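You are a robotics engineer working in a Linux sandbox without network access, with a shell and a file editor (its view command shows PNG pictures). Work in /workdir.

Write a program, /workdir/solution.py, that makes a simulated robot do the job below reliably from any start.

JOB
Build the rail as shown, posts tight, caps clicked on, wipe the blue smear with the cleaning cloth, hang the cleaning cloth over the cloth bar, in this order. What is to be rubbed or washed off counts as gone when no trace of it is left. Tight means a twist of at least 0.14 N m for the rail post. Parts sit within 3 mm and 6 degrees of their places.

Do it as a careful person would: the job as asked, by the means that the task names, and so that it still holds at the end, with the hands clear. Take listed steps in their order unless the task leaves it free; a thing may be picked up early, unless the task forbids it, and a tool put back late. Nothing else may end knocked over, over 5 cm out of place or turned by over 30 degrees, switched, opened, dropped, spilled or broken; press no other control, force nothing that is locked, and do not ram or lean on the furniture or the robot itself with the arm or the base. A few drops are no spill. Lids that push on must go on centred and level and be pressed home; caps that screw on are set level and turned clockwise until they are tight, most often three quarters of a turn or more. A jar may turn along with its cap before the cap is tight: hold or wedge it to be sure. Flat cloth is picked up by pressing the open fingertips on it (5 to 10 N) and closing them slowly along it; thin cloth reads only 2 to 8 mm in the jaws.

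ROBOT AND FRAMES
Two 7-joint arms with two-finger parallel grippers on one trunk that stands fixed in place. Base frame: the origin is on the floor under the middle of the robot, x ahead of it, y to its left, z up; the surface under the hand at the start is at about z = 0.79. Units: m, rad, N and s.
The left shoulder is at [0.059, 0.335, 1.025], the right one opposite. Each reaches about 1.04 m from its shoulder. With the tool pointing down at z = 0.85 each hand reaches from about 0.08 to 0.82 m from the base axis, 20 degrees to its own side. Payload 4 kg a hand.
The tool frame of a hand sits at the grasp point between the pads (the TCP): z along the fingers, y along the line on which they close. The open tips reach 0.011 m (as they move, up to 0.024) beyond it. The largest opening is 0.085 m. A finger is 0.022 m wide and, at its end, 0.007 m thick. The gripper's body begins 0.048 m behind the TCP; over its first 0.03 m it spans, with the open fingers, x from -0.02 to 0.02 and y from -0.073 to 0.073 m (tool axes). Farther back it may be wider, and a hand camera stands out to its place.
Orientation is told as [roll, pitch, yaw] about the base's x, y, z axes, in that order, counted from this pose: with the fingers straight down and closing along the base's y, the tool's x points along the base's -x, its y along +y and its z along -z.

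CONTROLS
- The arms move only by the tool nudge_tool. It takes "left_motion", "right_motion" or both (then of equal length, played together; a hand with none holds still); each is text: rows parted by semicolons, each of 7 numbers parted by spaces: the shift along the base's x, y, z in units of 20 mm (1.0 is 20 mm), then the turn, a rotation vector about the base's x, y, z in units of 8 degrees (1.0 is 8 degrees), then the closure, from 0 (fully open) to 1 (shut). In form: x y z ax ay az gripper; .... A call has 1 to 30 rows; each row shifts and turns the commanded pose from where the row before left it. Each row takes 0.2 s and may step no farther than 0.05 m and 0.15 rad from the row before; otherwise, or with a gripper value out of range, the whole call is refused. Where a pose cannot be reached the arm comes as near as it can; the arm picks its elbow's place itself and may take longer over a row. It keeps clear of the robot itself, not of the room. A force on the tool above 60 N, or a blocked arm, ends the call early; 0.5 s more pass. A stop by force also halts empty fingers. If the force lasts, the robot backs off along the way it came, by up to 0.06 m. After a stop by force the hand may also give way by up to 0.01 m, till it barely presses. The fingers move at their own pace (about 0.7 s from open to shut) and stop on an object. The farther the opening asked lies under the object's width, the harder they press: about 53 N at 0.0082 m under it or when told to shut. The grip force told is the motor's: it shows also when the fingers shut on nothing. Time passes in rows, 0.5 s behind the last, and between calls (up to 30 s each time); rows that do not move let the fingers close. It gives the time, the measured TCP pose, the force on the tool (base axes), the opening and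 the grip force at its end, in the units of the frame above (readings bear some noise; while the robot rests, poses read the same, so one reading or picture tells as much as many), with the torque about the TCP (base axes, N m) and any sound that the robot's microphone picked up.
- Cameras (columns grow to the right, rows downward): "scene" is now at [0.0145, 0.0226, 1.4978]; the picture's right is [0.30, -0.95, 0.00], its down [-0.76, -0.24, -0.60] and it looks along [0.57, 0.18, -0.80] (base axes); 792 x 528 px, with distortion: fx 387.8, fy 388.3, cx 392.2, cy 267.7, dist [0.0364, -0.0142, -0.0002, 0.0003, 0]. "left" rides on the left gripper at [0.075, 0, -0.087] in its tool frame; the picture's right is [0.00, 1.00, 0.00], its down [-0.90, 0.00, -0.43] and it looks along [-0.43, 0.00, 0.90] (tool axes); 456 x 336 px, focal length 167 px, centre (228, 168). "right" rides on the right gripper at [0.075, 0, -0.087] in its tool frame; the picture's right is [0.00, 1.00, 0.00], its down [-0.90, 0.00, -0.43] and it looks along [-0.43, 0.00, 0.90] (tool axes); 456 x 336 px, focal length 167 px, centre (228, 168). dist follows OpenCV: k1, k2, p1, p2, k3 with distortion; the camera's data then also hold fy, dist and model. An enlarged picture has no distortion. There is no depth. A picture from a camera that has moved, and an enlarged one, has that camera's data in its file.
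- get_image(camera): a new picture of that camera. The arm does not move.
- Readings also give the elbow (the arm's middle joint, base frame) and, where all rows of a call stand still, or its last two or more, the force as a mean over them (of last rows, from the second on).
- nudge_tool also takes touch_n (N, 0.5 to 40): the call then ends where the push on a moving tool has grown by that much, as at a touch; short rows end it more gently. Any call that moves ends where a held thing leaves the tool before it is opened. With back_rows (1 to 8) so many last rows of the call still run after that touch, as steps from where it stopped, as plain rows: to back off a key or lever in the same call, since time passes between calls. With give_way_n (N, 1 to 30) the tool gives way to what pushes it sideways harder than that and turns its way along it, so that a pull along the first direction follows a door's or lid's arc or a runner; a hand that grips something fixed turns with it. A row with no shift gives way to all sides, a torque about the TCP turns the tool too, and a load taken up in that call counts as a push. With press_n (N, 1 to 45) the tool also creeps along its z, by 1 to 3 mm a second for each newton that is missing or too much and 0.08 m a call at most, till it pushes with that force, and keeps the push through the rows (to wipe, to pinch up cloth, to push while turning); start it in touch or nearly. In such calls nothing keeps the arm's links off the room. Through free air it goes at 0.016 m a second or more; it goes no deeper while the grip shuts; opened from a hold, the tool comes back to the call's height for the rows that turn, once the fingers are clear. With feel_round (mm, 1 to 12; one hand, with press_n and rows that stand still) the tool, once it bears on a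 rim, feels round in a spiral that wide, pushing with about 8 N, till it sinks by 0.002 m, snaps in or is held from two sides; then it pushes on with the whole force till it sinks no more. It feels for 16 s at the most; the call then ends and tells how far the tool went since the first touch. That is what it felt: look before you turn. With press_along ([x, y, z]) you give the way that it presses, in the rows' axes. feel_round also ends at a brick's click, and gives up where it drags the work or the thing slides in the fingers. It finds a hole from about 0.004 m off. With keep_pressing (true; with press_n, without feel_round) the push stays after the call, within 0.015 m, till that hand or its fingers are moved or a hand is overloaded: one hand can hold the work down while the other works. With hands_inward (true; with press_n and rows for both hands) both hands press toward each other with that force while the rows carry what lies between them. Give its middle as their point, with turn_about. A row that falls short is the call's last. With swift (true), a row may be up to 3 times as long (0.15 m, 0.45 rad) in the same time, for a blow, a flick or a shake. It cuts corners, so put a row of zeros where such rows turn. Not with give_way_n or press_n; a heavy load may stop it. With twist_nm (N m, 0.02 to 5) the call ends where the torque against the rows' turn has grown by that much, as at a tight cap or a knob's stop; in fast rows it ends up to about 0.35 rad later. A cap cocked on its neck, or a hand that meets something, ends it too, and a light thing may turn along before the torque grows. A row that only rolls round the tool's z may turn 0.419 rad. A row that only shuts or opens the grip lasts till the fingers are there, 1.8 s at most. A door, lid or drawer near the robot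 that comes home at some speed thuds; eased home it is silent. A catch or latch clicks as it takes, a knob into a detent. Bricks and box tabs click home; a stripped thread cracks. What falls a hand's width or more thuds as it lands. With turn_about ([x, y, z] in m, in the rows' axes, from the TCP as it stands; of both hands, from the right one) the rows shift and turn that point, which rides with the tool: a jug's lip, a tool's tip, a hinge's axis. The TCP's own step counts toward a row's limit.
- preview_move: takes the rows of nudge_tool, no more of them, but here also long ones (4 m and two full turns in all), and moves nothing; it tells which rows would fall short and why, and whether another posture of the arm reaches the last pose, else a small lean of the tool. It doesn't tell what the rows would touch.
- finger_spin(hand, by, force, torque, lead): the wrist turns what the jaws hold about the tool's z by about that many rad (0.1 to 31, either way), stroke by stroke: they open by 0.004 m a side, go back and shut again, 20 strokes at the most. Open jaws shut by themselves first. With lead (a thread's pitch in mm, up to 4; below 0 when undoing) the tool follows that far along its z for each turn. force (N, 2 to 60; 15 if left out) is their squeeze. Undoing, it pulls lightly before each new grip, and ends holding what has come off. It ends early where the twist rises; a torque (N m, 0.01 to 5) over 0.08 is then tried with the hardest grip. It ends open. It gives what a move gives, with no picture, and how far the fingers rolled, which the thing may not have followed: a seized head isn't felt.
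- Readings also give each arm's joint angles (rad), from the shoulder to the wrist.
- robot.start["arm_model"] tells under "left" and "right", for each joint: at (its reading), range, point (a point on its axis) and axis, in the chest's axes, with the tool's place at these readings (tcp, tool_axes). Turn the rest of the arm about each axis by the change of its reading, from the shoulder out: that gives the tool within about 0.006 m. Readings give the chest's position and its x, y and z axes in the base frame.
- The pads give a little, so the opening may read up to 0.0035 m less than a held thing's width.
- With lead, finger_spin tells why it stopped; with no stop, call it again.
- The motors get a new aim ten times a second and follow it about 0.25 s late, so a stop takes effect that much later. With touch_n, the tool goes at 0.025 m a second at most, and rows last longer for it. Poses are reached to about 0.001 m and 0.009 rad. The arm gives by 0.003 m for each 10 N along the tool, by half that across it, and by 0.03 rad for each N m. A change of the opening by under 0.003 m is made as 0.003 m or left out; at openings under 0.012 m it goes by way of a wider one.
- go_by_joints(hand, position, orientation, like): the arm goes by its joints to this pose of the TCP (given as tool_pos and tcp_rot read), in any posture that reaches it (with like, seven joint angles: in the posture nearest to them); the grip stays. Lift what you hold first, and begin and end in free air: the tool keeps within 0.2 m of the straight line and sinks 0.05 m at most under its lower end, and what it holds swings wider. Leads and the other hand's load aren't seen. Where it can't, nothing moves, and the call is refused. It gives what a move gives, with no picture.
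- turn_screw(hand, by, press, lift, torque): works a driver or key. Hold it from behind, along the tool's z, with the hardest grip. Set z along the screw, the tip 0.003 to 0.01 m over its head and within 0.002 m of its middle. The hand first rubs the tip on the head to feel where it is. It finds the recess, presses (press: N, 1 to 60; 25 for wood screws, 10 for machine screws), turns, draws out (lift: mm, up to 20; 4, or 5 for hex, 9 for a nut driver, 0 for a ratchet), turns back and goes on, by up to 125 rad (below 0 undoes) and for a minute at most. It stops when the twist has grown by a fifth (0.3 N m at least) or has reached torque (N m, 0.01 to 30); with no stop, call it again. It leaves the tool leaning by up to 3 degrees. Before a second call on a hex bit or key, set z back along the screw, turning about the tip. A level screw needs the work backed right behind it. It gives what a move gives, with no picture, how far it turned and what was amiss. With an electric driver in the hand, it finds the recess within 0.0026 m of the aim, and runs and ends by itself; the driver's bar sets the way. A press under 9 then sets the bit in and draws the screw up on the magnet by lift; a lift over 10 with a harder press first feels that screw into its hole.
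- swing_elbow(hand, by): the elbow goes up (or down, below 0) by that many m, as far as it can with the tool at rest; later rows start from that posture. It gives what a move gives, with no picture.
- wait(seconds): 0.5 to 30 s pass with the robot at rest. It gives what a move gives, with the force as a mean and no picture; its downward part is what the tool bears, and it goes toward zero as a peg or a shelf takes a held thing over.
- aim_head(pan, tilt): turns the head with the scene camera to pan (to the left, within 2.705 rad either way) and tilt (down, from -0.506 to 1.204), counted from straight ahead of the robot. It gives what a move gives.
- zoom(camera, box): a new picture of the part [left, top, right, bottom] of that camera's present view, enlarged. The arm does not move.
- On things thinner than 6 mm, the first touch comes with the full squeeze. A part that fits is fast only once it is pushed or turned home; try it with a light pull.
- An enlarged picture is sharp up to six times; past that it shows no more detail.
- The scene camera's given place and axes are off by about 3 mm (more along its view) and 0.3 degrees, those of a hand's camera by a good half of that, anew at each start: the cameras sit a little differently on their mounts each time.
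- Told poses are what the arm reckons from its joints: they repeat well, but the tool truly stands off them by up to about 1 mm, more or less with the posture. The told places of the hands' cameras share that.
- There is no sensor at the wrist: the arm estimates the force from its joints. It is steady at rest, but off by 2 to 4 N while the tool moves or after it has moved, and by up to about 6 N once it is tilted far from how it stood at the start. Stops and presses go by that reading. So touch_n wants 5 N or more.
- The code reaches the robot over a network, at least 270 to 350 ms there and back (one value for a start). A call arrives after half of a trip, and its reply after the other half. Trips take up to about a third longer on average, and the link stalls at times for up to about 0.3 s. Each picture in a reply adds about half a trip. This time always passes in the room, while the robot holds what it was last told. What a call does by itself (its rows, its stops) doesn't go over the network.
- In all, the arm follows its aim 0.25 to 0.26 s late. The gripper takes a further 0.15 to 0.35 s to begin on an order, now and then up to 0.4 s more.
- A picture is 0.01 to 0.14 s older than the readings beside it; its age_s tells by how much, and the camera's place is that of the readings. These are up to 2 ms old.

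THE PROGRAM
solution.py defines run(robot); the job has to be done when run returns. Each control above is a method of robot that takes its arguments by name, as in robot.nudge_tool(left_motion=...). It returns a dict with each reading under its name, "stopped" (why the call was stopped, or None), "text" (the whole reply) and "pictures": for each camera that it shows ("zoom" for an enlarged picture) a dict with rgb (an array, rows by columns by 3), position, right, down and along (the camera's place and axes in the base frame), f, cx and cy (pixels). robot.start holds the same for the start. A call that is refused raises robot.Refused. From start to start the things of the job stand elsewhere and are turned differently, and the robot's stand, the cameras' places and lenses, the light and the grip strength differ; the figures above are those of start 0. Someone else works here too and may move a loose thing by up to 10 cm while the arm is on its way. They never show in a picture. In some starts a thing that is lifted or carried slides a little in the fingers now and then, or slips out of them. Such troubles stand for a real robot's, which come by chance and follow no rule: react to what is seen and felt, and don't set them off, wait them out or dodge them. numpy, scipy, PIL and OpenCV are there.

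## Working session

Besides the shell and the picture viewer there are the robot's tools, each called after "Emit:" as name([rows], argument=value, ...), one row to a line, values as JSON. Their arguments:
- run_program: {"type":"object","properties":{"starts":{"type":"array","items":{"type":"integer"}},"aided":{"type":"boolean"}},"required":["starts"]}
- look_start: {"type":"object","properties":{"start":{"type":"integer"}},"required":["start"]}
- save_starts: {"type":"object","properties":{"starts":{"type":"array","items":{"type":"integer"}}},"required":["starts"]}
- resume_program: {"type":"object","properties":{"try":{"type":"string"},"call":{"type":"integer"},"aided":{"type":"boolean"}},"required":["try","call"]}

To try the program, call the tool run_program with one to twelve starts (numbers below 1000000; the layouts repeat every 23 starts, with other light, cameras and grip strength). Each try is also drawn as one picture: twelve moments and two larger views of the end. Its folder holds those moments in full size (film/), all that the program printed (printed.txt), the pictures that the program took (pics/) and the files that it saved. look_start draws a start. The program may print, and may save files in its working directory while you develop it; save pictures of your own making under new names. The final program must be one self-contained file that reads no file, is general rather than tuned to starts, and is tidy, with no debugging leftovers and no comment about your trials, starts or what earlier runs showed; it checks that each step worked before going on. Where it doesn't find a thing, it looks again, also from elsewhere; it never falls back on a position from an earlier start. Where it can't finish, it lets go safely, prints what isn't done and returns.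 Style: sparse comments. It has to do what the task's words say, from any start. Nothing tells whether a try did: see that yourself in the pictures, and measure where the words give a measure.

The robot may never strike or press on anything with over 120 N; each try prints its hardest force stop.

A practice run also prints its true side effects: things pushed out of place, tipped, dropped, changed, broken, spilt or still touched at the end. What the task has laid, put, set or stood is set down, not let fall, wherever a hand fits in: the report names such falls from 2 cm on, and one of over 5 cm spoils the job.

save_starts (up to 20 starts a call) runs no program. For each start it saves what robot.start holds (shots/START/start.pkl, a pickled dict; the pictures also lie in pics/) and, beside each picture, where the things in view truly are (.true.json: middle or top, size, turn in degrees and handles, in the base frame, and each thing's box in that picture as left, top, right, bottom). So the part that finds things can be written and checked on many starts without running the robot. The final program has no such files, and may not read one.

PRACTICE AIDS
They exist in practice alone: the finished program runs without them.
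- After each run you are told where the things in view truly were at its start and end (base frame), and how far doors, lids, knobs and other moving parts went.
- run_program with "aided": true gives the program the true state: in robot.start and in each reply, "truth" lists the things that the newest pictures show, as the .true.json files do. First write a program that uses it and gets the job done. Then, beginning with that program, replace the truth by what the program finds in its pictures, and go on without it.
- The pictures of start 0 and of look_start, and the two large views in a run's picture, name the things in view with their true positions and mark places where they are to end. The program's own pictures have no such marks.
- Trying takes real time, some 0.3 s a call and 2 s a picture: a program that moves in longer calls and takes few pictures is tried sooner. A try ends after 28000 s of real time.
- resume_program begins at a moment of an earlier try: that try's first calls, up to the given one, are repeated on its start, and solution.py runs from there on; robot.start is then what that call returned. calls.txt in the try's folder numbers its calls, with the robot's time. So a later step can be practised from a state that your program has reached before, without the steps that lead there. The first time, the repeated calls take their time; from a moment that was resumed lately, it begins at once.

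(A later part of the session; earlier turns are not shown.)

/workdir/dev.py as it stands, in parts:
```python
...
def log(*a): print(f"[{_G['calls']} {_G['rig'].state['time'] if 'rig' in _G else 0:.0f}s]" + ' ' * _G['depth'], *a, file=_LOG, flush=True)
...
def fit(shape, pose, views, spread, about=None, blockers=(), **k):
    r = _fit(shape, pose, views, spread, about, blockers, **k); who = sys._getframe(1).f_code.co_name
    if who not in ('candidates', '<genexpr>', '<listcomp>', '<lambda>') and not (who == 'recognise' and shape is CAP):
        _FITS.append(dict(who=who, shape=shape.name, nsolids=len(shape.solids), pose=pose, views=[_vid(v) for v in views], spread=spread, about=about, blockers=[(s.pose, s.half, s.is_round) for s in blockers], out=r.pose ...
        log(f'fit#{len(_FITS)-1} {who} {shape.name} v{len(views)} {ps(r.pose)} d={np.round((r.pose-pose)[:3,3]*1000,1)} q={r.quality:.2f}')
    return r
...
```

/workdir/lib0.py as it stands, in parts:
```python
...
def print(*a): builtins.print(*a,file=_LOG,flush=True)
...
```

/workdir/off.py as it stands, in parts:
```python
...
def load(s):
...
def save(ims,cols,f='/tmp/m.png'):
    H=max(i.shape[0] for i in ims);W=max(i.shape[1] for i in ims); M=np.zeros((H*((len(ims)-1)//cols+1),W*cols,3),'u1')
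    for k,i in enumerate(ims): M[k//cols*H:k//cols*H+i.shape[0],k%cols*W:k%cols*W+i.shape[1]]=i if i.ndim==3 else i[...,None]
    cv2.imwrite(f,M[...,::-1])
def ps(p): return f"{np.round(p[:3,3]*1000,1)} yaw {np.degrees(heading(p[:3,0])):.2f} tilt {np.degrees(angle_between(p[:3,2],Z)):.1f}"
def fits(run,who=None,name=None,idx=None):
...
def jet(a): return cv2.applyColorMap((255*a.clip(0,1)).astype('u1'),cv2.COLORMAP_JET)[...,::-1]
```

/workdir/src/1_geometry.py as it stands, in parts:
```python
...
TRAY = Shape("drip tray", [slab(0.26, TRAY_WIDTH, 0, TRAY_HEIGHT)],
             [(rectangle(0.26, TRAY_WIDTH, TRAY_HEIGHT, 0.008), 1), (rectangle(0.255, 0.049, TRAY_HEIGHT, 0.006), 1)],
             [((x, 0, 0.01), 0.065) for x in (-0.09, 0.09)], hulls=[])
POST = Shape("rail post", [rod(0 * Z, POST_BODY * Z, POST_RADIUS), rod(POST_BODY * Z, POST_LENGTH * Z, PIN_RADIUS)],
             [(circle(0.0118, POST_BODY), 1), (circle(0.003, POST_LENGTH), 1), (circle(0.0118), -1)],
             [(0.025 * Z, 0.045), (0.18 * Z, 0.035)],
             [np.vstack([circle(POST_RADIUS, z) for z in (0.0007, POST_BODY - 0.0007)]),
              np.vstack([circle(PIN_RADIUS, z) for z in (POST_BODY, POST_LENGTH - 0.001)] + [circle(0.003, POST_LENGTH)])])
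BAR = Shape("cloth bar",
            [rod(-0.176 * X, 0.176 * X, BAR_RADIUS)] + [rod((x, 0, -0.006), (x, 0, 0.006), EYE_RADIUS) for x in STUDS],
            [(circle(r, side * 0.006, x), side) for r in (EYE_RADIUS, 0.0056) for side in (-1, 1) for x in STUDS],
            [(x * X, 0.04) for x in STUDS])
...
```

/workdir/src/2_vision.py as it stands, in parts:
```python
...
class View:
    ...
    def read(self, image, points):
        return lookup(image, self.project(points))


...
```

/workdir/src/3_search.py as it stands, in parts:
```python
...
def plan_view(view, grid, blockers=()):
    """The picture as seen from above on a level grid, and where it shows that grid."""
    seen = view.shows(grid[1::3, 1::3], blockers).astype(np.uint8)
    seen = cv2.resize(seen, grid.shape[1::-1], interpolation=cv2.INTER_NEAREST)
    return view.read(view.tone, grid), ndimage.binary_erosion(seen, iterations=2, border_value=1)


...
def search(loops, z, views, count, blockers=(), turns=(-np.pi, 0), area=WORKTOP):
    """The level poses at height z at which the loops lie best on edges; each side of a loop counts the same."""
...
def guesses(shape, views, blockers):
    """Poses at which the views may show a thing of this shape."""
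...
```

View /tmp/m.png

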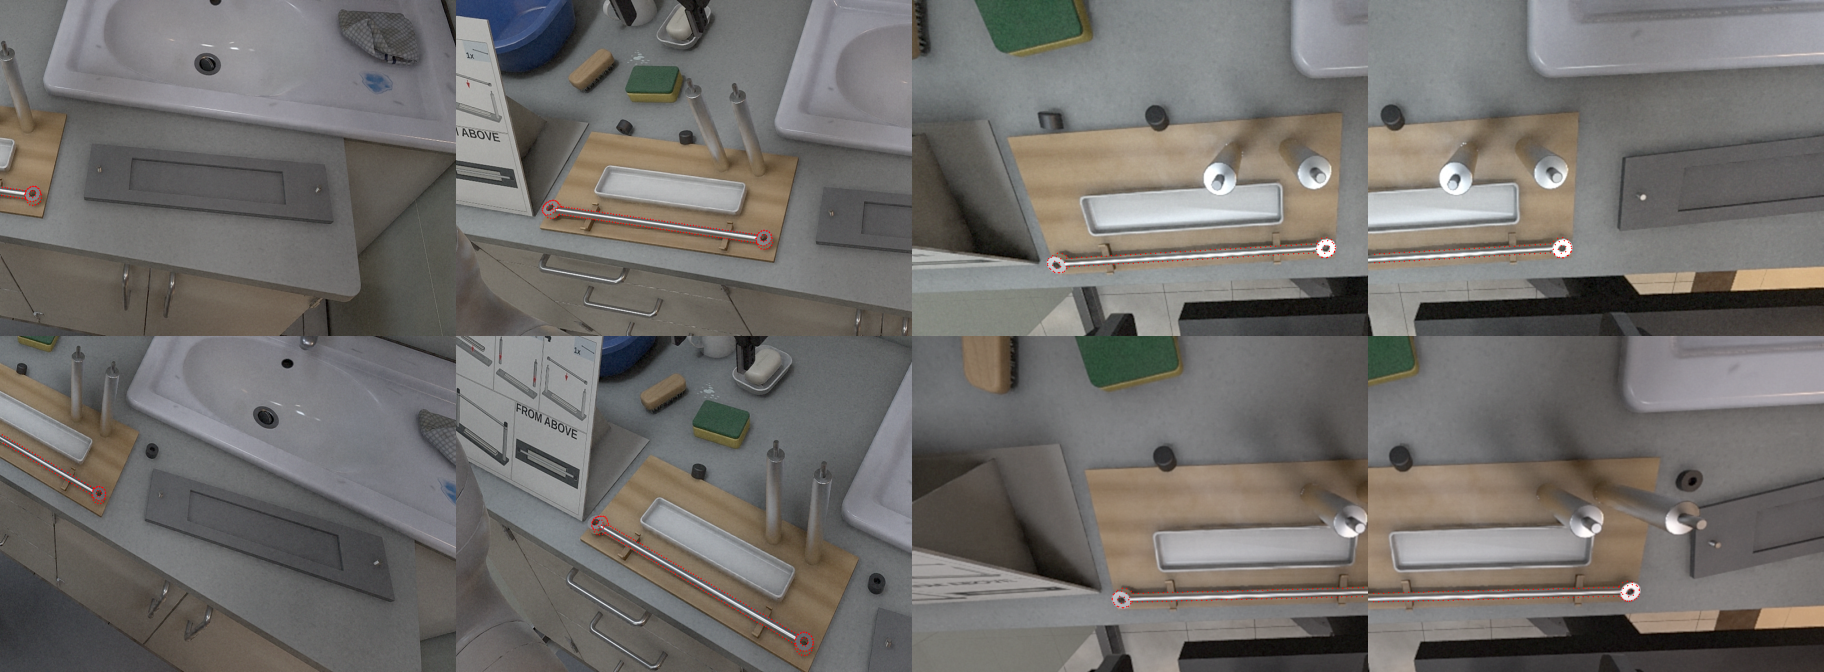

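```bash
cd /workdir; cat >> off.py <<'E'
def truths(s):
    t=json.load(open(f'/workdir/shots/{s%23}/pics/000_scene.true.json')); return t if isinstance(t,list) else t.get('things',t)
E
cat > /tmp/a.py <<'E'
exec(open('/workdir/off.py').read())
_p=peaks; SC=[]
def peaks(score,count):
    r=_p(score,count); SC.extend(score[k] for k in r); return r
for s in (1,17,11):
 for S in (BAR,TRAY,POST):
  f=next(fits(f'020_start{s}',who=['candidates'],name=['cloth bar' if S is BAR else 'drip tray']))
  bl=f['blockers'] if S is not POST else f['blockers'][:3]
  SC.clear(); G=guesses(S,f['views'],bl); print(s,S.name,[k['centre'] for k in truths(s) if k['name']==S.name])
  for g,sc in list(zip(G,SC))[:9]:
    r=fit(S,g,f['views'],(0.004,0.004,0.004,0.02,0.02,0.02),blockers=bl)
    r2=fit(S,g,f['views'],(0.0015,0.0015,0.0003,0.0,0.0,0.005),blockers=bl)
    print('   ',ps(g),'%.2f | %.2f %.2f | %.2f %.2f'%(sc,r.quality,r.support,r2.quality,r2.support))
E
python3 /tmp/a.py
```

```text
1 cloth bar [[0.321, 0.407, 0.814]]
    [321.5 407.5 814. ] yaw -88.79 tilt 0.0 0.37 | 0.27 0.50 | 0.37 0.40
    [355.5 405.5 814. ] yaw -99.18 tilt 0.0 0.23 | 0.32 0.38 | 0.32 0.36
    [373.5 401.5 814. ] yaw -104.95 tilt 0.0 0.23 | 0.28 0.33 | 0.29 0.35
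    [407.5 383.5 801. ] yaw -117.65 tilt 0.0 0.17 | 0.27 0.34 | 0.23 0.26
    [283.5 401.5 801. ] yaw -78.40 tilt 0.0 0.15 | 0.30 0.35 | 0.24 0.26
    [565.5 727.5 801. ] yaw -111.88 tilt 0.0 0.15 | 0.22 0.26 | 0.21 0.25
1 drip tray [[0.385, 0.408, 0.807]]
    [385.2 409.2 798. ] yaw -88.52 tilt 0.0 0.48 | 0.55 0.55 | 0.57 0.57
    [ 383.2 -270.8  798. ] yaw -180.00 tilt 0.0 0.30 | 0.33 0.36 | 0.34 0.36
    [393.2 -60.8 798. ] yaw -86.79 tilt 0.0 0.28 | 0.45 0.49 | 0.33 0.37
    [383.2 469.2 798. ] yaw -88.52 tilt 0.0 0.27 | 0.21 0.47 | 0.19 0.47
    [ 383.2 -238.8  798. ] yaw -180.00 tilt 0.0 0.26 | 0.19 0.25 | 0.19 0.24
1 rail post [[0.451, 0.34, 0.899], [0.452, 0.27, 0.899]]
    [452. 270. 794.] yaw 0.00 tilt 0.0 0.21 | 0.61 0.62 | 0.34 0.53
    [450. 340. 794.] yaw 0.00 tilt 0.0 0.21 | 0.61 0.62 | 0.38 0.58
    [478. 286. 794.] yaw 0.00 tilt 0.0 0.20 | 0.24 0.35 | 0.18 0.32
    [480. 342. 794.] yaw 0.00 tilt 0.0 0.20 | 0.24 0.27 | 0.21 0.26
    [500. 298. 794.] yaw 0.00 tilt 0.0 0.19 | 0.15 0.32 | 0.14 0.30
    [753.  783.  810.5] yaw 138.31 tilt 90.0 0.19 | 0.29 0.29 | 0.13 0.14
    [ 345.  -287.   810.5] yaw -0.53 tilt 90.0 0.19 | 0.22 0.43 | 0.20 0.40
    [ 501.  -481.   810.5] yaw 89.77 tilt 90.0 0.19 | 0.32 0.44 | 0.29 0.43
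    [431.  605.  810.5] yaw -71.64 tilt 90.0 24.39 | 0.18 0.25 | 0.15 0.21
17 cloth bar [[0.419, 0.508, 0.814]]
    [419.5 507.5 814. ] yaw -88.79 tilt 0.0 0.31 | 0.41 0.44 | 0.38 0.43
    [467.5 501.5 814. ] yaw -103.80 tilt 0.0 0.22 | 0.29 0.35 | 0.28 0.35
    [327.5 161.5 814. ] yaw -121.12 tilt 0.0 0.21 | 0.24 0.30 | 0.25 0.30
    [433.5 507.5 801. ] yaw -93.41 tilt 0.0 0.18 | 0.38 0.41 | 0.25 0.30
    [455.5 137.5 801. ] yaw -79.55 tilt 0.0 0.17 | 0.44 0.46 | 0.19 0.27
    [545.5 461.5 801. ] yaw -131.51 tilt 0.0 0.17 | 0.27 0.33 | 0.24 0.30
17 drip tray [[0.483, 0.509, 0.807]]
    [481.2 509.2 798. ] yaw -88.52 tilt 0.0 0.48 | 0.54 0.56 | 0.54 0.56
    [ 481.2 -174.8  798. ] yaw -0.48 tilt 0.0 0.34 | 0.31 0.35 | 0.31 0.35
    [481.2 271.2 798. ] yaw -178.27 tilt 0.0 0.28 | 0.29 0.31 | 0.26 0.29
    [505.2  53.2 798. ] yaw -79.89 tilt 0.0 0.27 | 0.38 0.40 | 0.28 0.33
    [481.2 565.2 798. ] yaw -88.52 tilt 0.0 0.26 | 0.20 0.45 | 0.20 0.46
17 rail post [[0.549, 0.441, 0.899], [0.551, 0.371, 0.899]]
    [490. 392. 794.] yaw 0.00 tilt 0.0 0.28 | 0.17 0.27 | 0.14 0.23
    [550. 444. 794.] yaw 0.00 tilt 0.0 0.27 | 0.50 0.51 | 0.48 0.49
    [518. 370. 794.] yaw 0.00 tilt 0.0 0.27 | 0.19 0.24 | 0.18 0.23
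    [460. 386. 794.] yaw 0.00 tilt 0.0 0.25 | 0.17 0.24 | 0.15 0.22
    [550. 372. 794.] yaw 0.00 tilt 0.0 0.22 | 0.55 0.56 | 0.53 0.54
    [243.  377.  810.5] yaw 0.60 tilt 90.0 0.22 | 0.28 0.33 | 0.24 0.31
    [423.  373.  810.5] yaw -180.00 tilt 90.0 0.21 | 0.27 0.32 | 0.22 0.31
    [423.  351.  810.5] yaw -176.61 tilt 90.0 0.21 | 0.19 0.24 | 0.18 0.22
    [243.  341.  810.5] yaw 2.86 tilt 90.0 11.94 | 0.20 0.24 | 0.19 0.22
11 cloth bar [[0.317, 0.315, 0.814]]
    [317.5 315.5 814. ] yaw -91.10 tilt 0.0 0.25 | 0.24 0.51 | 0.35 0.41
    [341.5 313.5 814. ] yaw -98.03 tilt 0.0 0.22 | 0.28 0.32 | 0.26 0.30
    [345.5 -54.5 814. ] yaw -80.71 tilt 0.0 0.21 | 0.31 0.36 | 0.28 0.34
    [ 433.5 -114.5  801. ] yaw -95.72 tilt 0.0 0.20 | 0.34 0.42 | 0.34 0.42
    [525.5 241.5 801. ] yaw -113.03 tilt 0.0 0.19 | 0.22 0.28 | 0.20 0.26
    [325.5 207.5 801. ] yaw -47.22 tilt 0.0 0.19 | 0.24 0.28 | 0.24 0.27
11 drip tray [[0.381, 0.314, 0.807]]
    [381.2 315.2 798. ] yaw -90.24 tilt 0.0 0.43 | 0.41 0.51 | 0.47 0.53
    [ 403.2 -152.8  798. ] yaw -78.16 tilt 0.0 0.27 | 0.42 0.44 | 0.35 0.37
    [381.2 381.2 798. ] yaw -90.24 tilt 0.0 0.26 | 0.17 0.48 | 0.14 0.47
    [375.2  81.2 798. ] yaw -180.00 tilt 0.0 0.25 | 0.27 0.32 | 0.27 0.31
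    [655.2 141.2 798. ] yaw -180.00 tilt 0.0 0.24 | 0.27 0.30 | 0.25 0.30
11 rail post [[0.444, 0.243, 0.899], [0.444, 0.173, 0.899]]
    [450. 248. 794.] yaw 0.00 tilt 0.0 0.20 | 0.55 0.56 | 0.29 0.35
    [450. 176. 794.] yaw 0.00 tilt 0.0 0.19 | 0.51 0.57 | 0.33 0.43
    [470. 240. 794.] yaw 0.00 tilt 0.0 0.19 | 0.21 0.25 | 0.20 0.24
    [470. 258. 794.] yaw 0.00 tilt 0.0 0.19 | 0.23 0.31 | 0.21 0.31
    [470. 174. 794.] yaw 0.00 tilt 0.0 0.18 | 0.25 0.36 | 0.23 0.27
    [661.  565.  810.5] yaw 125.89 tilt 90.0 0.18 | 0.22 0.23 | 0.14 0.19
    [197.  261.  810.5] yaw 88.65 tilt 90.0 0.18 | 0.29 0.52 | 0.24 0.37
    [559.  713.  810.5] yaw -55.84 tilt 90.0 0.18 | 0.23 0.25 | 0.18 0.19
    [ 257.  -183.   810.5] yaw 3.99 tilt 90.0 18.35 | 0.15 0.21 | 0.17 0.18
```

```bash
cd /workdir; cat > lg <<'E'
#!/bin/bash
# lg run from to : compact log
sed -n "$2,$3p" runs/$1/log.txt | sed 's/ q\[[^]]*\]//; s/ F\[[^]]*\]//; s/ e\[[^]]*\]//; s/; the commanded.*//; s/ cpu .*//' | grep -v "misfit\|^\[[0-9]* [0-9]*s\] *-> \[(.*\[\[" | awk '{k=$3 $4 $5; if ($3=="~" && k==pk && $0 !~ /\{/) {last=$0; n++} else {if(n){print last " (x" n ")"}; n=0; print}; pk=k} END{if(n)print last}' | cut -c1-${4:-190}
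E
chmod +x lg; ./lg 020_start1 345 530
```

```text
[335 699s]   fit#60 recognise cloth bar v6 (356.4 404.2 810.2 yaw -99.6 tilt 1.0) q=0.31
[335 699s]   -> False
[336 703s]  ~ nudge l (392.0 407.4 1099.9 yaw 12.5 tilt 180.0) w0.0415 g0.1 
[340 703s]  candidates cloth bar [. . . .]
[340 703s]   -> [(346.1 36.6 814.3 yaw -83.7 tilt 0.3) q=0.33 (323.4 407.8 802.3 yaw -88.8 tilt 0.1) q=0.24]
[340 703s]  inspect cloth bar (346.1 36.6 814.3 yaw -83.7 tilt 0.3)
[343 710s]   ~ nudge l (465.4 244.5 1089.8 yaw -12.5 tilt 179.6) w0.0415 g0.0 
[346 714s]   ~ nudge l (385.7 -32.7 1089.7 yaw -48.5 tilt 179.6) w0.0415 g0.0  (x1)
[348 714s]   fit#62 recognise cloth bar v6 (353.2 37.2 815.1 yaw -81.4 tilt 0.7) q=0.31
[348 714s]   -> False
[348 714s]  inspect cloth bar (323.4 407.8 802.3 yaw -88.8 tilt 0.1)
[351 720s]   ~ nudge l (443.1 201.6 1090.0 yaw 27.0 tilt 179.5) w0.0415 g0.1 
[354 724s]   ~ nudge l (253.7 447.3 1089.7 yaw 29.9 tilt 179.7) w0.0415 g0.1  (x1)
[356 724s]   fit#63 recognise cloth bar v6 (321.4 407.3 814.2 yaw -88.7 tilt 0.0) q=0.81
[356 724s]   -> True
[356 724s] pick cloth bar
[356 724s]  plan_grip left cloth bar (321.4 407.3 814.2 yaw -88.7 tilt 0.0)
[356 724s]   -> [1.1993 (321.3 409.7 825.9 yaw -88.7 tilt 168.5)]
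[357 727s]  ~ nudge l (254.2 447.1 1089.7 yaw 29.9 tilt 179.6) w0.0276 g0.1 
[358 732s]  ~ nudge l (320.6 420.9 875.3 yaw -88.9 tilt 168.5) w0.0276 g0.0  (x1)
[361 732s]  fit#64 pick cloth bar v3 (321.0 407.4 814.2 yaw -88.7 tilt 0.0) d=[-0.4  0.1  0. ] q=0.76
[362 737s]  ~ nudge l (320.7 408.9 826.5 yaw -88.6 tilt 168.4) w0.0276 g0.0 {'touch_n': 9.0}
[367 743s]  ~ nudge l (321.2 410.3 856.3 yaw -88.7 tilt 168.5) w0.0000 g42.5  (x5)
[367 743s]  ! stopped in row 6 (left hand): the held thing left the tool
[367 743s]  SETBACK stopped in row 6 (left hand): the held thing left the tool
[367 743s] recover
[368 746s]  ~ wait r (478.8 -319.3 1554.4 yaw 2.3 tilt 105.5) w0.0415 g0.1 {'seconds': 2}
[369 748s]  ~ nudge l (321.2 410.4 856.3 yaw -88.7 tilt 168.4) w0.0161 g0.1 
[370 750s]  ~ nudge l (321.4 418.6 895.6 yaw -88.7 tilt 168.5) w0.0161 g0.1  (x1)
[370 750s] locate cloth bar
[371 753s]  ~ nudge l (389.9 409.5 1099.7 yaw 12.7 tilt 179.7) w0.0161 g0.1 
[375 753s]  candidates cloth bar [. . . .]
[375 753s]   -> [(346.1 36.2 813.7 yaw -83.4 tilt 0.2) q=0.32 (348.1 26.6 802.5 yaw -81.6 tilt 0.9) q=0.25]
[375 753s]  inspect cloth bar (346.1 36.2 813.7 yaw -83.4 tilt 0.2)
[378 761s]   ~ nudge l (466.7 243.3 1089.8 yaw -12.6 tilt 179.6) w0.0161 g0.0 
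[381 765s]   ~ nudge l (385.8 -31.8 1089.8 yaw -48.2 tilt 179.8) w0.0161 g0.1  (x1)
[383 765s]   fit#66 recognise cloth bar v6 (351.0 36.2 814.8 yaw -81.9 tilt 0.2) q=0.27
[383 765s]   -> False
[383 765s]  inspect cloth bar (348.1 26.6 802.5 yaw -81.6 tilt 0.9)
[386 769s]   ~ nudge l (416.6 -13.7 1089.7 yaw -44.3 tilt 179.8) w0.0161 g0.2 
[389 773s]   ~ nudge l (468.8 235.5 1089.8 yaw -14.0 tilt 179.9) w0.0161 g0.0  (x1)
[391 773s]   fit#67 recognise cloth bar v6 (357.7 38.5 805.3 yaw -80.3 tilt 1.6) q=0.34
[391 773s]   -> False
[392 776s]  ~ nudge l (395.5 158.4 1099.7 yaw -27.5 tilt 179.5) w0.0161 g0.1 
[396 776s]  candidates cloth bar [. . . .]
[396 776s]   -> [(320.2 407.8 806.6 yaw -89.1 tilt 0.5) q=0.39 (433.0 754.2 800.6 yaw -126.5 tilt 0.0) q=0.32 (324.0 413.3 798.5 yaw -87.1 tilt 1.2) q=0.30 (503.9 643.8 799.4 yaw -167.8 tilt
[396 776s]  inspect cloth bar (320.2 407.8 806.6 yaw -89.1 tilt 0.5)
[399 784s]   ~ nudge l (441.6 200.0 1090.4 yaw 26.3 tilt 179.7) w0.0161 g0.2 
[402 788s]   ~ nudge l (250.9 448.1 1090.2 yaw 30.6 tilt 179.7) w0.0161 g0.1  (x1)
[404 788s]   fit#69 recognise cloth bar v6 (320.7 407.1 814.3 yaw -88.7 tilt 0.1) q=0.80
[404 788s]   -> True
[404 788s] pick cloth bar
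[404 788s]  plan_grip left cloth bar (320.7 407.1 814.3 yaw -88.7 tilt 0.1)
[404 788s]   -> [1.2016 (320.6 409.5 826.1 yaw -88.7 tilt 168.5)]
[405 791s]  ~ nudge l (250.8 448.1 1090.3 yaw 30.5 tilt 179.7) w0.0281 g0.0 
[406 796s]  ~ nudge l (321.3 419.1 873.7 yaw -88.7 tilt 168.9) w0.0281 g0.2  (x1)
[409 796s]  fit#70 pick cloth bar v3 (320.4 407.0 814.3 yaw -88.7 tilt 0.1) d=[-0.2 -0.2 -0. ] q=0.69
[410 801s]  ~ nudge l (319.9 409.0 826.6 yaw -88.6 tilt 168.4) w0.0281 g0.1 {'touch_n': 9.0}
[415 807s]  ~ nudge l (319.8 409.9 856.1 yaw -88.6 tilt 168.4) w0.0000 g42.4  (x5)
[415 807s]  ! stopped in row 6 (left hand): the held thing left the tool
[415 807s]  SETBACK stopped in row 6 (left hand): the held thing left the tool
[415 807s] recover
[416 810s]  ~ wait r (478.8 -319.3 1554.4 yaw 2.3 tilt 105.5) w0.0415 g0.1 {'seconds': 2}
[417 812s]  ~ nudge l (319.9 410.1 855.9 yaw -88.6 tilt 168.4) w0.0161 g0.0 
[418 814s]  ~ nudge l (319.7 418.0 895.1 yaw -88.6 tilt 168.4) w0.0161 g0.1  (x1)
[418 814s] locate cloth bar
[419 817s]  ~ nudge l (391.9 408.8 1100.6 yaw 12.5 tilt 179.9) w0.0161 g0.0 
[423 817s]  candidates cloth bar [. . . .]
[423 817s]   -> [(344.8 36.1 813.3 yaw -83.9 tilt 0.1) q=0.32 (322.2 410.2 800.9 yaw -88.5 tilt 0.0) q=0.25]
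[423 817s]  inspect cloth bar (344.8 36.1 813.3 yaw -83.9 tilt 0.1)
[426 825s]   ~ nudge l (464.7 244.1 1090.0 yaw -12.8 tilt 179.7) w0.0161 g0.0 
[429 830s]   ~ nudge l (384.2 -33.4 1089.4 yaw -48.1 tilt 179.9) w0.0161 g0.2  (x1)
[431 830s]   fit#72 recognise cloth bar v6 (347.4 36.1 811.3 yaw -83.0 tilt 1.6) q=0.26
[431 830s]   -> False
[431 830s]  inspect cloth bar (322.2 410.2 800.9 yaw -88.5 tilt 0.0)
[434 835s]   ~ nudge l (442.6 203.3 1091.3 yaw 26.7 tilt 179.9) w0.0161 g0.1 
[437 840s]   ~ nudge l (253.8 449.0 1089.8 yaw 30.4 tilt 179.7) w0.0161 g0.0  (x1)
[439 840s]   fit#73 recognise cloth bar v6 (320.5 406.9 814.3 yaw -88.5 tilt 1.3) q=0.79
[439 840s]   -> True
[439 840s] pick cloth bar
[439 840s]  plan_grip left cloth bar (320.5 406.9 814.3 yaw -88.5 tilt 1.3)
[439 840s]   -> [1.1975 (320.4 409.3 826.0 yaw -88.5 tilt 168.5)]
[440 843s]  ~ nudge l (253.7 449.0 1089.7 yaw 30.3 tilt 179.7) w0.0281 g0.1 
[441 847s]  ~ nudge l (319.9 417.6 875.4 yaw -88.4 tilt 168.7) w0.0281 g0.2  (x1)
[442 851s]  ~ swing l (319.9 418.6 875.9 yaw -88.3 tilt 168.9) w0.0281 g0.0 {'hand': 'left', 'by': 0.3}
[442 851s]  ! left hand out of reach, approached as far as the arm can: row 1
[445 851s]  fit#74 pick cloth bar v3 (320.3 407.0 814.3 yaw -88.5 tilt 1.3) d=[-0.1  0.1 -0. ] q=0.80
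[446 856s]  ~ nudge l (320.5 409.3 826.4 yaw -88.8 tilt 168.3) w0.0281 g0.1 {'touch_n': 9.0}
[448 859s]  ~ nudge l (320.5 409.2 860.8 yaw -88.8 tilt 168.4) w0.0115 g52.8  (x2)
[448 859s] insert cloth bar
[449 867s]  ~ nudge l (400.9 -61.9 1046.8 yaw -85.9 tilt 168.1) w0.0115 g53.1 
[451 867s]  fit#75 track_rail rail foot v1 (400.8 -64.1 790.0 yaw -86.4 tilt 0.0) d=[ 0.1  0.  -0. ] q=0.56
[455 867s]  fit_camera [[rail foot (400.8 -64.1 790.0 yaw -86.4 tilt 0.0)]] [. . . .] [0.001 0.001 0.001 0.002 0.002 0.002]
[455 867s]   -> [[(400.8 -64.1 790.0 yaw -86.4 tilt 0.0)] 0.6502]
[455 867s]  fit#76 measure_hold cloth bar v3 (400.5 -63.7 1037.4 yaw -86.2 tilt 0.3) d=[-0.3  0.5  2.5] q=0.85
[456 872s]  ~ nudge l (401.4 -62.2 1027.4 yaw -85.9 tilt 168.6) w0.0115 g53.2 
[458 872s]  fit#77 track_rail rail foot v1 (401.0 -64.1 790.0 yaw -86.4 tilt 0.0) d=[ 0.2  0.  -0. ] q=0.62
[462 872s]  fit_camera [[rail foot (401.0 -64.1 790.0 yaw -86.4 tilt 0.0)]] [. . . .] [0.001 0.001 0.001 0.002 0.002 0.002]
[462 872s]   -> [[(401.0 -64.1 790.0 yaw -86.4 tilt 0.0)] 0.6479]
[462 872s]  fit#78 measure_hold cloth bar v3 (401.1 -64.3 1018.1 yaw -86.2 tilt 0.5) d=[ 0.1 -0.3  0.1] q=0.80
[463 877s]  ~ nudge l (401.1 -62.1 1027.4 yaw -86.3 tilt 168.6) w0.0115 g53.0 
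[470 884s]  ~ nudge l (402.0 -61.8 1027.1 yaw -85.8 tilt 168.6) w0.0115 g53.1  (x7)
[471 891s]  ~ nudge l (401.9 -62.0 999.5 yaw -85.8 tilt 168.3) w0.0115 g52.5 {'touch_n': 6.0}
[472 893s]  ~ nudge l (401.9 -62.1 999.5 yaw -85.8 tilt 168.3) w0.0115 g52.7 {'touch_n': 6.0}
[472 893s]  ! stopped in row 5 (left hand): the force on the tool changed by as much as was asked
[474 893s]  fit#79 track_rail rail foot v1 (400.7 -64.1 790.0 yaw -86.3 tilt 0.0) d=[-0.4 -0.  -0. ] q=0.68
[478 893s]  fit_camera [[rail foot (400.7 -64.1 790.0 yaw -86.3 tilt 0.0)]] [. . . .] [0.001 0.001 0.001 0.002 0.002 0.002]
[478 893s]   -> [[(400.7 -64.1 790.0 yaw -86.3 tilt 0.0)] 0.6243]
[478 893s]  fit#80 measure_hold cloth bar v3 (401.6 -64.3 990.1 yaw -86.2 tilt 0.1) d=[ 0.1 -0.1 -0.1] q=0.73
[478 893s]  let_go
[479 898s]   ~ nudge l (401.9 -62.1 999.5 yaw -85.9 tilt 168.3) w0.0283 g0.1 
[480 900s]   ~ nudge l (403.2 -51.1 1048.3 yaw -85.8 tilt 168.3) w0.0283 g0.0  (x1)
[480 900s] locate end cap
[480 900s]  inspect end cap (494.1 426.2 803.0 yaw 0.5 tilt 13.5)
[482 904s]   ~ nudge l (494.1 265.2 1090.0 yaw -9.0 tilt 179.8) w0.0283 g0.1 
[484 907s]   ~ nudge l (354.0 506.1 1090.5 yaw 29.8 tilt 179.5) w0.0283 g0.0  (x1)
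[485 907s]   fit#81 recognise end cap v3 (493.9 426.3 802.4 yaw 4.5 tilt 26.4) q=0.71
[485 907s]   -> True
[485 907s] pick end cap
[485 907s]  plan_grip left end cap (493.9 426.3 802.4 yaw 4.5 tilt 26.4)
[485 907s]   -> [1.9514 (499.8 426.5 821.5 yaw 1.9 tilt 162.8)]
[486 910s]  ~ nudge l (354.2 505.9 1090.4 yaw 29.7 tilt 179.4) w0.0403 g0.1 
[487 912s]  ~ nudge l (515.3 426.9 868.9 yaw 2.0 tilt 162.4) w0.0403 g0.1  (x1)
[488 915s]  ~ swing l (514.9 426.8 869.5 yaw 1.9 tilt 162.5) w0.0403 g0.0 {'hand': 'left', 'by': 0.3}
[488 915s]  ! left hand out of reach, approached as far as the arm can: row 1
[489 915s]  fit#82 pick end cap v1 (493.3 425.7 802.4 yaw 4.5 tilt 26.4) d=[-0.6 -0.6  0. ] q=0.63
[490 919s]  ~ nudge l (498.9 427.1 820.9 yaw 2.1 tilt 162.9) w0.0403 g0.0 {'touch_n': 9.0}
[493 924s]  ~ nudge l (499.5 425.6 857.1 yaw 2.1 tilt 163.0) w0.0245 g53.0  (x3)
[493 924s] set_down
[494 926s]  ~ nudge l (389.2 458.7 857.0 yaw -60.1 tilt 171.1) w0.0245 g52.9 
[495 931s]  ~ nudge l (389.1 458.6 826.3 yaw -60.0 tilt 170.6) w0.0245 g52.6 {'touch_n': 6.0}
[495 931s]  let_go
[496 933s]   ~ nudge l (388.8 458.5 826.3 yaw -59.9 tilt 170.7) w0.0413 g0.1 
[497 935s]   ~ nudge l (385.2 466.2 874.2 yaw -59.9 tilt 170.7) w0.0413 g0.1  (x1)
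[497 935s] locate end cap
[497 935s]  inspect end cap (390.8 455.6 805.6 yaw -57.9 tilt 0.2)
[499 938s]   ~ nudge l (391.0 454.6 1090.6 yaw 20.0 tilt 179.8) w0.0413 g0.1 
[501 942s]   ~ nudge l (182.7 575.3 1089.4 yaw 62.5 tilt 179.7) w0.0413 g0.1  (x1)
[502 942s]   fit#83 recognise end cap v3 (390.9 455.4 805.1 yaw -0.0 tilt 0.6) q=0.84
[502 942s]   -> True
[502 942s] pick end cap
[502 942s]  plan_grip left end cap (390.9 455.4 805.1 yaw 0.0 tilt 0.0)
[502 942s]   -> [3.1829 (391.9 451.5 824.8 yaw 105.0 tilt 168.5)]
[503 949s]  ~ nudge l (394.4 442.7 872.6 yaw 104.9 tilt 168.7) w0.0413 g0.0 
[504 949s]  fit#84 pick end cap v1 (389.6 456.0 805.1 yaw -0.0 tilt 0.0) d=[-1.3  0.6 -0. ] q=0.24
[504 949s]  SETBACK the end cap is not where it was
[504 949s] recover
[505 951s]  ~ nudge l (394.7 442.4 873.3 yaw 104.8 tilt 168.8) w0.0571 g0.1 
[506 952s]  ~ nudge l (396.7 435.0 912.5 yaw 104.8 tilt 168.8) w0.0571 g0.0  (x1)
[506 952s] locate end cap
[506 952s]  inspect end cap (390.9 455.4 805.1 yaw 0.0 tilt 0.0)
[508 956s]   ~ nudge l (310.1 455.3 1090.0 yaw 25.8 tilt 179.4) w0.0571 g0.1 
[510 960s]   ~ nudge l (512.0 246.5 1089.4 yaw -11.0 tilt 179.4) w0.0571 g0.0  (x1)
[511 960s]   fit#85 recognise end cap v3 (390.5 456.2 806.9 yaw 0.4 tilt 30.8) q=0.20
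[511 960s]   -> False
[512 963s]  ~ nudge l (389.9 409.7 1100.0 yaw 12.5 tilt 179.9) w0.0571 g0.0 
[516 963s]  candidates end cap [. . . .]
[516 963s]   -> [(365.9 531.6 805.1 yaw 0.0 tilt 1.8) q=0.87 (636.3 -50.0 803.3 yaw -0.0 tilt 0.3) q=0.39]
[516 963s]  inspect end cap (365.9 531.6 805.1 yaw 0.0 tilt 1.8)
[518 968s]   ~ nudge l (365.9 451.5 1089.9 yaw 20.7 tilt 179.7) w0.0571 g0.2 
[520 972s]   ~ nudge l (125.5 531.5 1090.6 yaw 71.3 tilt 179.8) w0.0571 g0.1  (x1)
[521 972s]   fit#87 recognise end cap v3 (366.0 531.8 805.3 yaw -0.3 tilt 0.7) q=0.84
[521 972s]   -> True
```

```bash
cd /workdir; ./lg 020_start3 290 372; echo ....; ./lg 020_start3 508 552
```

```text
[306 680s]  fit#49 measure_hold cloth bar v3 (449.8 -103.8 990.0 yaw -70.9 tilt 0.4) d=[-0.1 -0.1 -0.3] q=0.68
[306 680s]  let_go
[307 685s]   ~ nudge l (449.9 -101.3 1002.0 yaw -70.8 tilt 168.5) w0.0285 g0.1 
[308 687s]   ~ nudge l (447.0 -91.3 1051.2 yaw -70.8 tilt 168.5) w0.0285 g0.0  (x1)
[308 687s] locate end cap
[308 687s]  inspect end cap (560.0 175.8 804.2 yaw 0.0 tilt 2.6)
[310 690s]   ~ nudge l (519.7 105.5 1089.9 yaw -26.4 tilt 179.9) w0.0285 g0.2 
[312 694s]   ~ nudge l (439.5 384.3 1089.2 yaw 7.4 tilt 179.7) w0.0285 g0.1  (x1)
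[313 694s]   fit#50 recognise end cap v3 (558.6 175.4 805.5 yaw 0.0 tilt 1.3) q=0.78
[313 694s]   -> True
[313 694s] pick end cap
[313 694s]  plan_grip left end cap (558.6 175.4 805.5 yaw 0.0 tilt 0.0)
[313 694s]   -> [9.7336 (550.1 175.4 825.7 yaw 0.0 tilt 157.1)]
[314 698s]  ~ nudge l (439.9 384.3 1089.4 yaw 7.3 tilt 179.8) w0.0403 g0.1 
[315 701s]  ~ nudge l (530.5 174.3 871.0 yaw -0.0 tilt 157.3) w0.0403 g0.0  (x1)
[316 701s]  fit#51 pick end cap v1 (558.5 174.8 805.5 yaw -0.0 tilt 0.0) d=[-0.2 -0.6  0. ] q=0.80
[317 705s]  ~ nudge l (549.4 175.5 825.7 yaw 0.1 tilt 157.3) w0.0403 g0.1 {'touch_n': 9.0}
[322 712s]  ~ nudge l (549.3 175.6 860.7 yaw -0.4 tilt 157.3) w0.0243 g44.4  (x5)
[322 712s] insert end cap
[322 712s]  SETBACK the end cap can't be set down as it is held
[322 712s] recover
[323 714s]  ~ nudge l (549.6 174.7 890.4 yaw -0.4 tilt 157.2) w0.0243 g43.2 
[323 714s] insert end cap
[323 714s]  SETBACK the end cap can't be set down as it is held
[323 714s] recover
[324 715s]  ~ nudge l (549.5 174.8 920.8 yaw -0.4 tilt 157.2) w0.0243 g43.8 
[324 715s] insert end cap
[324 715s]  SETBACK the end cap can't be set down as it is held
[324 715s] recover
[325 717s]  ~ nudge l (549.8 175.4 950.6 yaw -0.4 tilt 157.3) w0.0243 g43.9 
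[325 717s] insert end cap
[325 717s]  SETBACK the end cap can't be set down as it is held
[325 717s] recover
[326 719s]  ~ nudge l (549.9 174.5 980.8 yaw -0.4 tilt 157.2) w0.0243 g44.4 
[326 719s] insert end cap
[326 719s]  SETBACK the end cap can't be set down as it is held
[326 719s] recover
[327 721s]  ~ nudge l (549.5 175.2 1010.9 yaw -0.4 tilt 157.2) w0.0243 g43.7 
[327 721s] set_down
[328 723s]  ~ nudge l (549.9 175.3 855.4 yaw -0.1 tilt 156.8) w0.0243 g43.5 
[329 727s]  ~ nudge l (549.8 174.9 825.9 yaw -0.1 tilt 156.8) w0.0243 g44.2 {'touch_n': 6.0}
[329 727s]  let_go
[330 729s]   ~ nudge l (549.7 174.9 825.9 yaw -0.2 tilt 156.9) w0.0403 g0.0 
[331 731s]   ~ nudge l (530.2 175.2 869.9 yaw -0.2 tilt 156.8) w0.0403 g0.1  (x1)
[331 731s] locate end cap
[331 731s]  inspect end cap (558.8 174.8 805.4 yaw 0.2 tilt 0.4)
[333 734s]   ~ nudge l (517.9 243.3 1089.8 yaw -11.0 tilt 179.9) w0.0403 g0.1 
[335 738s]   ~ nudge l (479.6 36.6 1089.2 yaw -35.6 tilt 179.7) w0.0403 g0.1  (x1)
[336 738s]   fit#52 recognise end cap v3 (558.9 174.7 806.7 yaw 0.0 tilt 1.0) q=0.72
[336 738s]   -> True
[336 738s] pick end cap
[336 738s]  plan_grip left end cap (558.9 174.7 806.7 yaw 0.0 tilt 0.0)
[336 738s]   -> [8.6739 (551.1 174.7 825.2 yaw 0.0 tilt 157.1)]
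[337 742s]  ~ nudge l (532.0 174.6 871.8 yaw 0.2 tilt 157.0) w0.0403 g0.0 
[338 742s]  fit#53 pick end cap v1 (558.9 174.5 806.7 yaw 0.0 tilt 0.0) d=[ 0.  -0.3  0. ] q=0.83
[339 746s]  ~ nudge l (551.0 174.1 824.2 yaw 0.1 tilt 157.0) w0.0403 g0.0 {'touch_n': 9.0}
[348 758s]  ~ nudge l (550.9 174.5 860.6 yaw 0.1 tilt 157.0) w0.0243 g43.9  (x9)
[348 758s] insert end cap
[349 763s]  ~ nudge l (505.4 -272.5 1055.7 yaw -56.1 tilt 157.0) w0.0243 g43.3 
[351 763s]  fit#54 track_rail rail foot v2 (449.3 -103.0 790.0 yaw -71.0 tilt 0.0) d=[-0.2 -0.  -0. ] q=0.46
[352 763s]  fit#55 measure_hold end cap v2 (509.8 -279.2 1036.6 yaw -56.1 tilt 1.1) d=[-0.  -0.2  0.3] q=0.73
[353 767s]  ~ nudge l (506.5 -272.3 1040.7 yaw -56.0 tilt 158.0) w0.0243 g44.3 
[355 767s]  fit#56 track_rail rail foot v2 (449.7 -102.8 790.0 yaw -71.2 tilt 0.0) d=[ 0.4  0.3 -0. ] q=0.44
[356 767s]  fit#57 measure_hold end cap v2 (510.4 -278.8 1020.8 yaw -56.2 tilt 0.6) d=[-0.4 -0.1 -0.7] q=0.75
[357 770s]  ~ nudge l (505.4 -272.3 1040.2 yaw -56.1 tilt 158.5) w0.0243 g43.8 
....
[462 935s]  find_cloth
[464 935s]   cloth#80 4193 [ 0.8209 -0.4582  0.804 ] [ 0.7451 -0.5253  0.804 ] [ 0.8892 -0.3772  0.804 ]
[464 935s]   park
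[465 942s]    ~ nudge l (418.7 318.8 1130.1 yaw -2.5 tilt 179.8) w0.0000 g23.6 
[466 946s]   ~ nudge r (418.3 -319.0 1129.4 yaw 2.8 tilt 179.9) w0.0000 g35.1 
[468 952s]   ~ nudge r (691.4 -458.0 961.3 yaw -0.3 tilt 165.6) w0.0350 g0.1  (x2)
[469 952s]   cloth#81 3591 [ 0.8174 -0.4525  0.808 ] [ 0.7509 -0.5182  0.808 ] [ 0.8749 -0.3742  0.808 ]
[469 952s]   -> .
[470 954s]  ~ nudge r (807.8 -452.6 875.0 yaw -0.1 tilt 157.5) w0.0350 g0.1 
[471 958s]  ~ nudge r (808.7 -452.9 833.4 yaw -0.0 tilt 157.1) w0.0350 g0.3 {'touch_n': 7.0}
[471 958s]  ! stopped in row 12 (right hand): the force on the tool changed by as much as was asked
[472 964s]  ~ nudge r (803.1 -450.3 833.3 yaw 0.1 tilt 157.4) w0.0350 g0.3 {'press_n': 10}
[474 968s]  ~ nudge r (673.0 -435.3 960.1 yaw -0.1 tilt 165.5) w0.0350 g0.2  (x2)
[475 968s]  cloth#82 3965 [ 0.8106 -0.4478  0.808 ] [ 0.7468 -0.5227  0.808 ] [ 0.8708 -0.3687  0.808 ]
[475 968s]  blue 0.019646741 0.0
[475 968s] take_cloth
[476 970s]  ~ nudge r (672.8 -435.4 960.6 yaw -0.1 tilt 165.6) w0.0502 g0.0 
[477 974s]  ~ nudge r (838.1 -385.4 874.0 yaw 0.2 tilt 151.4) w0.0502 g0.1  (x1)
[478 977s]  ~ nudge r (839.1 -385.7 826.9 yaw 0.2 tilt 151.3) w0.0502 g0.1 {'touch_n': 6.0}
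[478 977s]  ! stopped in row 10 (right hand): the force on the tool changed by as much as was asked
[479 979s]  ~ nudge r (838.4 -386.2 828.5 yaw -0.1 tilt 151.1) w0.0084 g40.8 
[481 984s]  ~ nudge r (753.7 -385.3 1100.0 yaw -0.1 tilt 145.7) w0.0084 g40.9  (x2)
[481 984s] drape
[482 984s]  fit#83 track_rail rail foot v1 (449.6 -102.9 790.0 yaw -70.9 tilt 0.0) d=[-0.1 -0.3 -0. ] q=0.56
[483 990s]  ~ nudge r (516.5 -82.4 1133.6 yaw 109.1 tilt 174.1) w0.0072 g35.9 
[484 990s]  fit#84 track_rail rail foot v1 (449.6 -103.0 790.0 yaw -70.9 tilt 0.0) d=[ 0.  -0.1 -0. ] q=0.56
[485 990s]  cloth#85 4895 [ 0.5281 -0.116   1.0282] [ 0.5027 -0.1859  0.9477] [ 0.5523 -0.0423  1.1117]
[486 994s]  ~ nudge r (393.3 -124.3 1120.0 yaw 108.9 tilt 174.5) w0.0072 g35.9 
[489 1003s]  ~ nudge r (419.5 -318.0 1129.8 yaw 2.7 tilt 179.5) w0.0304 g0.1  (x3)
[489 1003s]  covers_bar
[490 1003s]   cloth#86 0
[490 1003s]   -> False
[490 1003s] take_cloth
[490 1003s]  find_cloth
[492 1003s]   cloth#87 7070 [ 0.5604 -0.1745  0.804 ] [ 0.4386 -0.2835  0.804 ] [ 0.6728 -0.0797  0.804 ]
[493 1006s]   ~ nudge r (419.6 -317.7 1129.9 yaw 2.9 tilt 179.5) w0.0353 g0.0 
[494 1010s]   ~ nudge r (370.9 -174.9 959.8 yaw 0.0 tilt 165.6) w0.0353 g0.0  (x1)
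[495 1010s]   cloth#88 0
[495 1010s]   SETBACK the cleaning cloth is not where it was
[495 1010s] recover
```

```bash
cd /workdir; grep -A2 -h "covers_bar" runs/020_start*/log.txt | grep "cloth#"; cat > /tmp/a.py <<'E'
exec(open('/workdir/off.py').read())
import re
ims=[]
for s in (3,1,2,17):
    L=open(f'/workdir/runs/020_start{s}/log.txt').read(); i=int(re.search(r'covers_bar\n.*cloth#(\d+)',L).group(1))
    f=next(fits(f'020_start{s}',idx=[i])); view=f['views'][0]; grid=f['grid'].astype(float)
    image, seen = plan_view(view, grid)
    light = image.mean(-1) - cv2.GaussianBlur(image.mean(-1), (0, 0), 2)
    pattern = cv2.medianBlur(np.sqrt(np.maximum(cv2.cornerMinEigenVal(light, 5), 0)), 5) * seen
    plain = np.median(pattern[seen]); checked = cv2.erode(cv2.blur(pattern, (5, 5)), np.ones((17, 17)), borderValue=0).max()
    print(s,plain,checked,seen.mean(), np.percentile(pattern[seen],25))
    ims+=[cv2.resize(view.rgb,(456,304),interpolation=cv2.INTER_AREA),cv2.resize((image**2).clip(0,255).astype('u1'),(456,304)),cv2.resize(jet(pattern/0.4),(456,304))]
save(ims,3)
E
python3 /tmp/a.py
```

```text
[653 1211s]   cloth#119 7144 [ 0.4032 -0.1008  0.9062] [ 0.3984 -0.1799  0.794 ] [ 0.4082 -0.0262  1.018 ]
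[420 844s]   cloth#77 6285 [0.5186 0.0208 0.9167] [ 0.5064 -0.068   0.816 ] [0.5335 0.0938 1.018 ]
[405 832s]   cloth#77 6498 [ 0.4152 -0.1558  0.9143] [ 0.41   -0.2365  0.796 ] [ 0.4199 -0.0808  1.018 ]
[490 1003s]   cloth#86 0
[411 847s]   cloth#77 6795 [ 0.4609 -0.1577  0.9136] [ 0.4512 -0.2392  0.794 ] [ 0.471  -0.0804  1.014 ]
3 0.11053845 0.2328215 1.0 0.060173273
1 0.09250796 0.22923413 1.0 0.058289044
2 0.08238982 0.24255356 1.0 0.051295947
17 0.08638269 0.2150116 1.0 0.059500672
```

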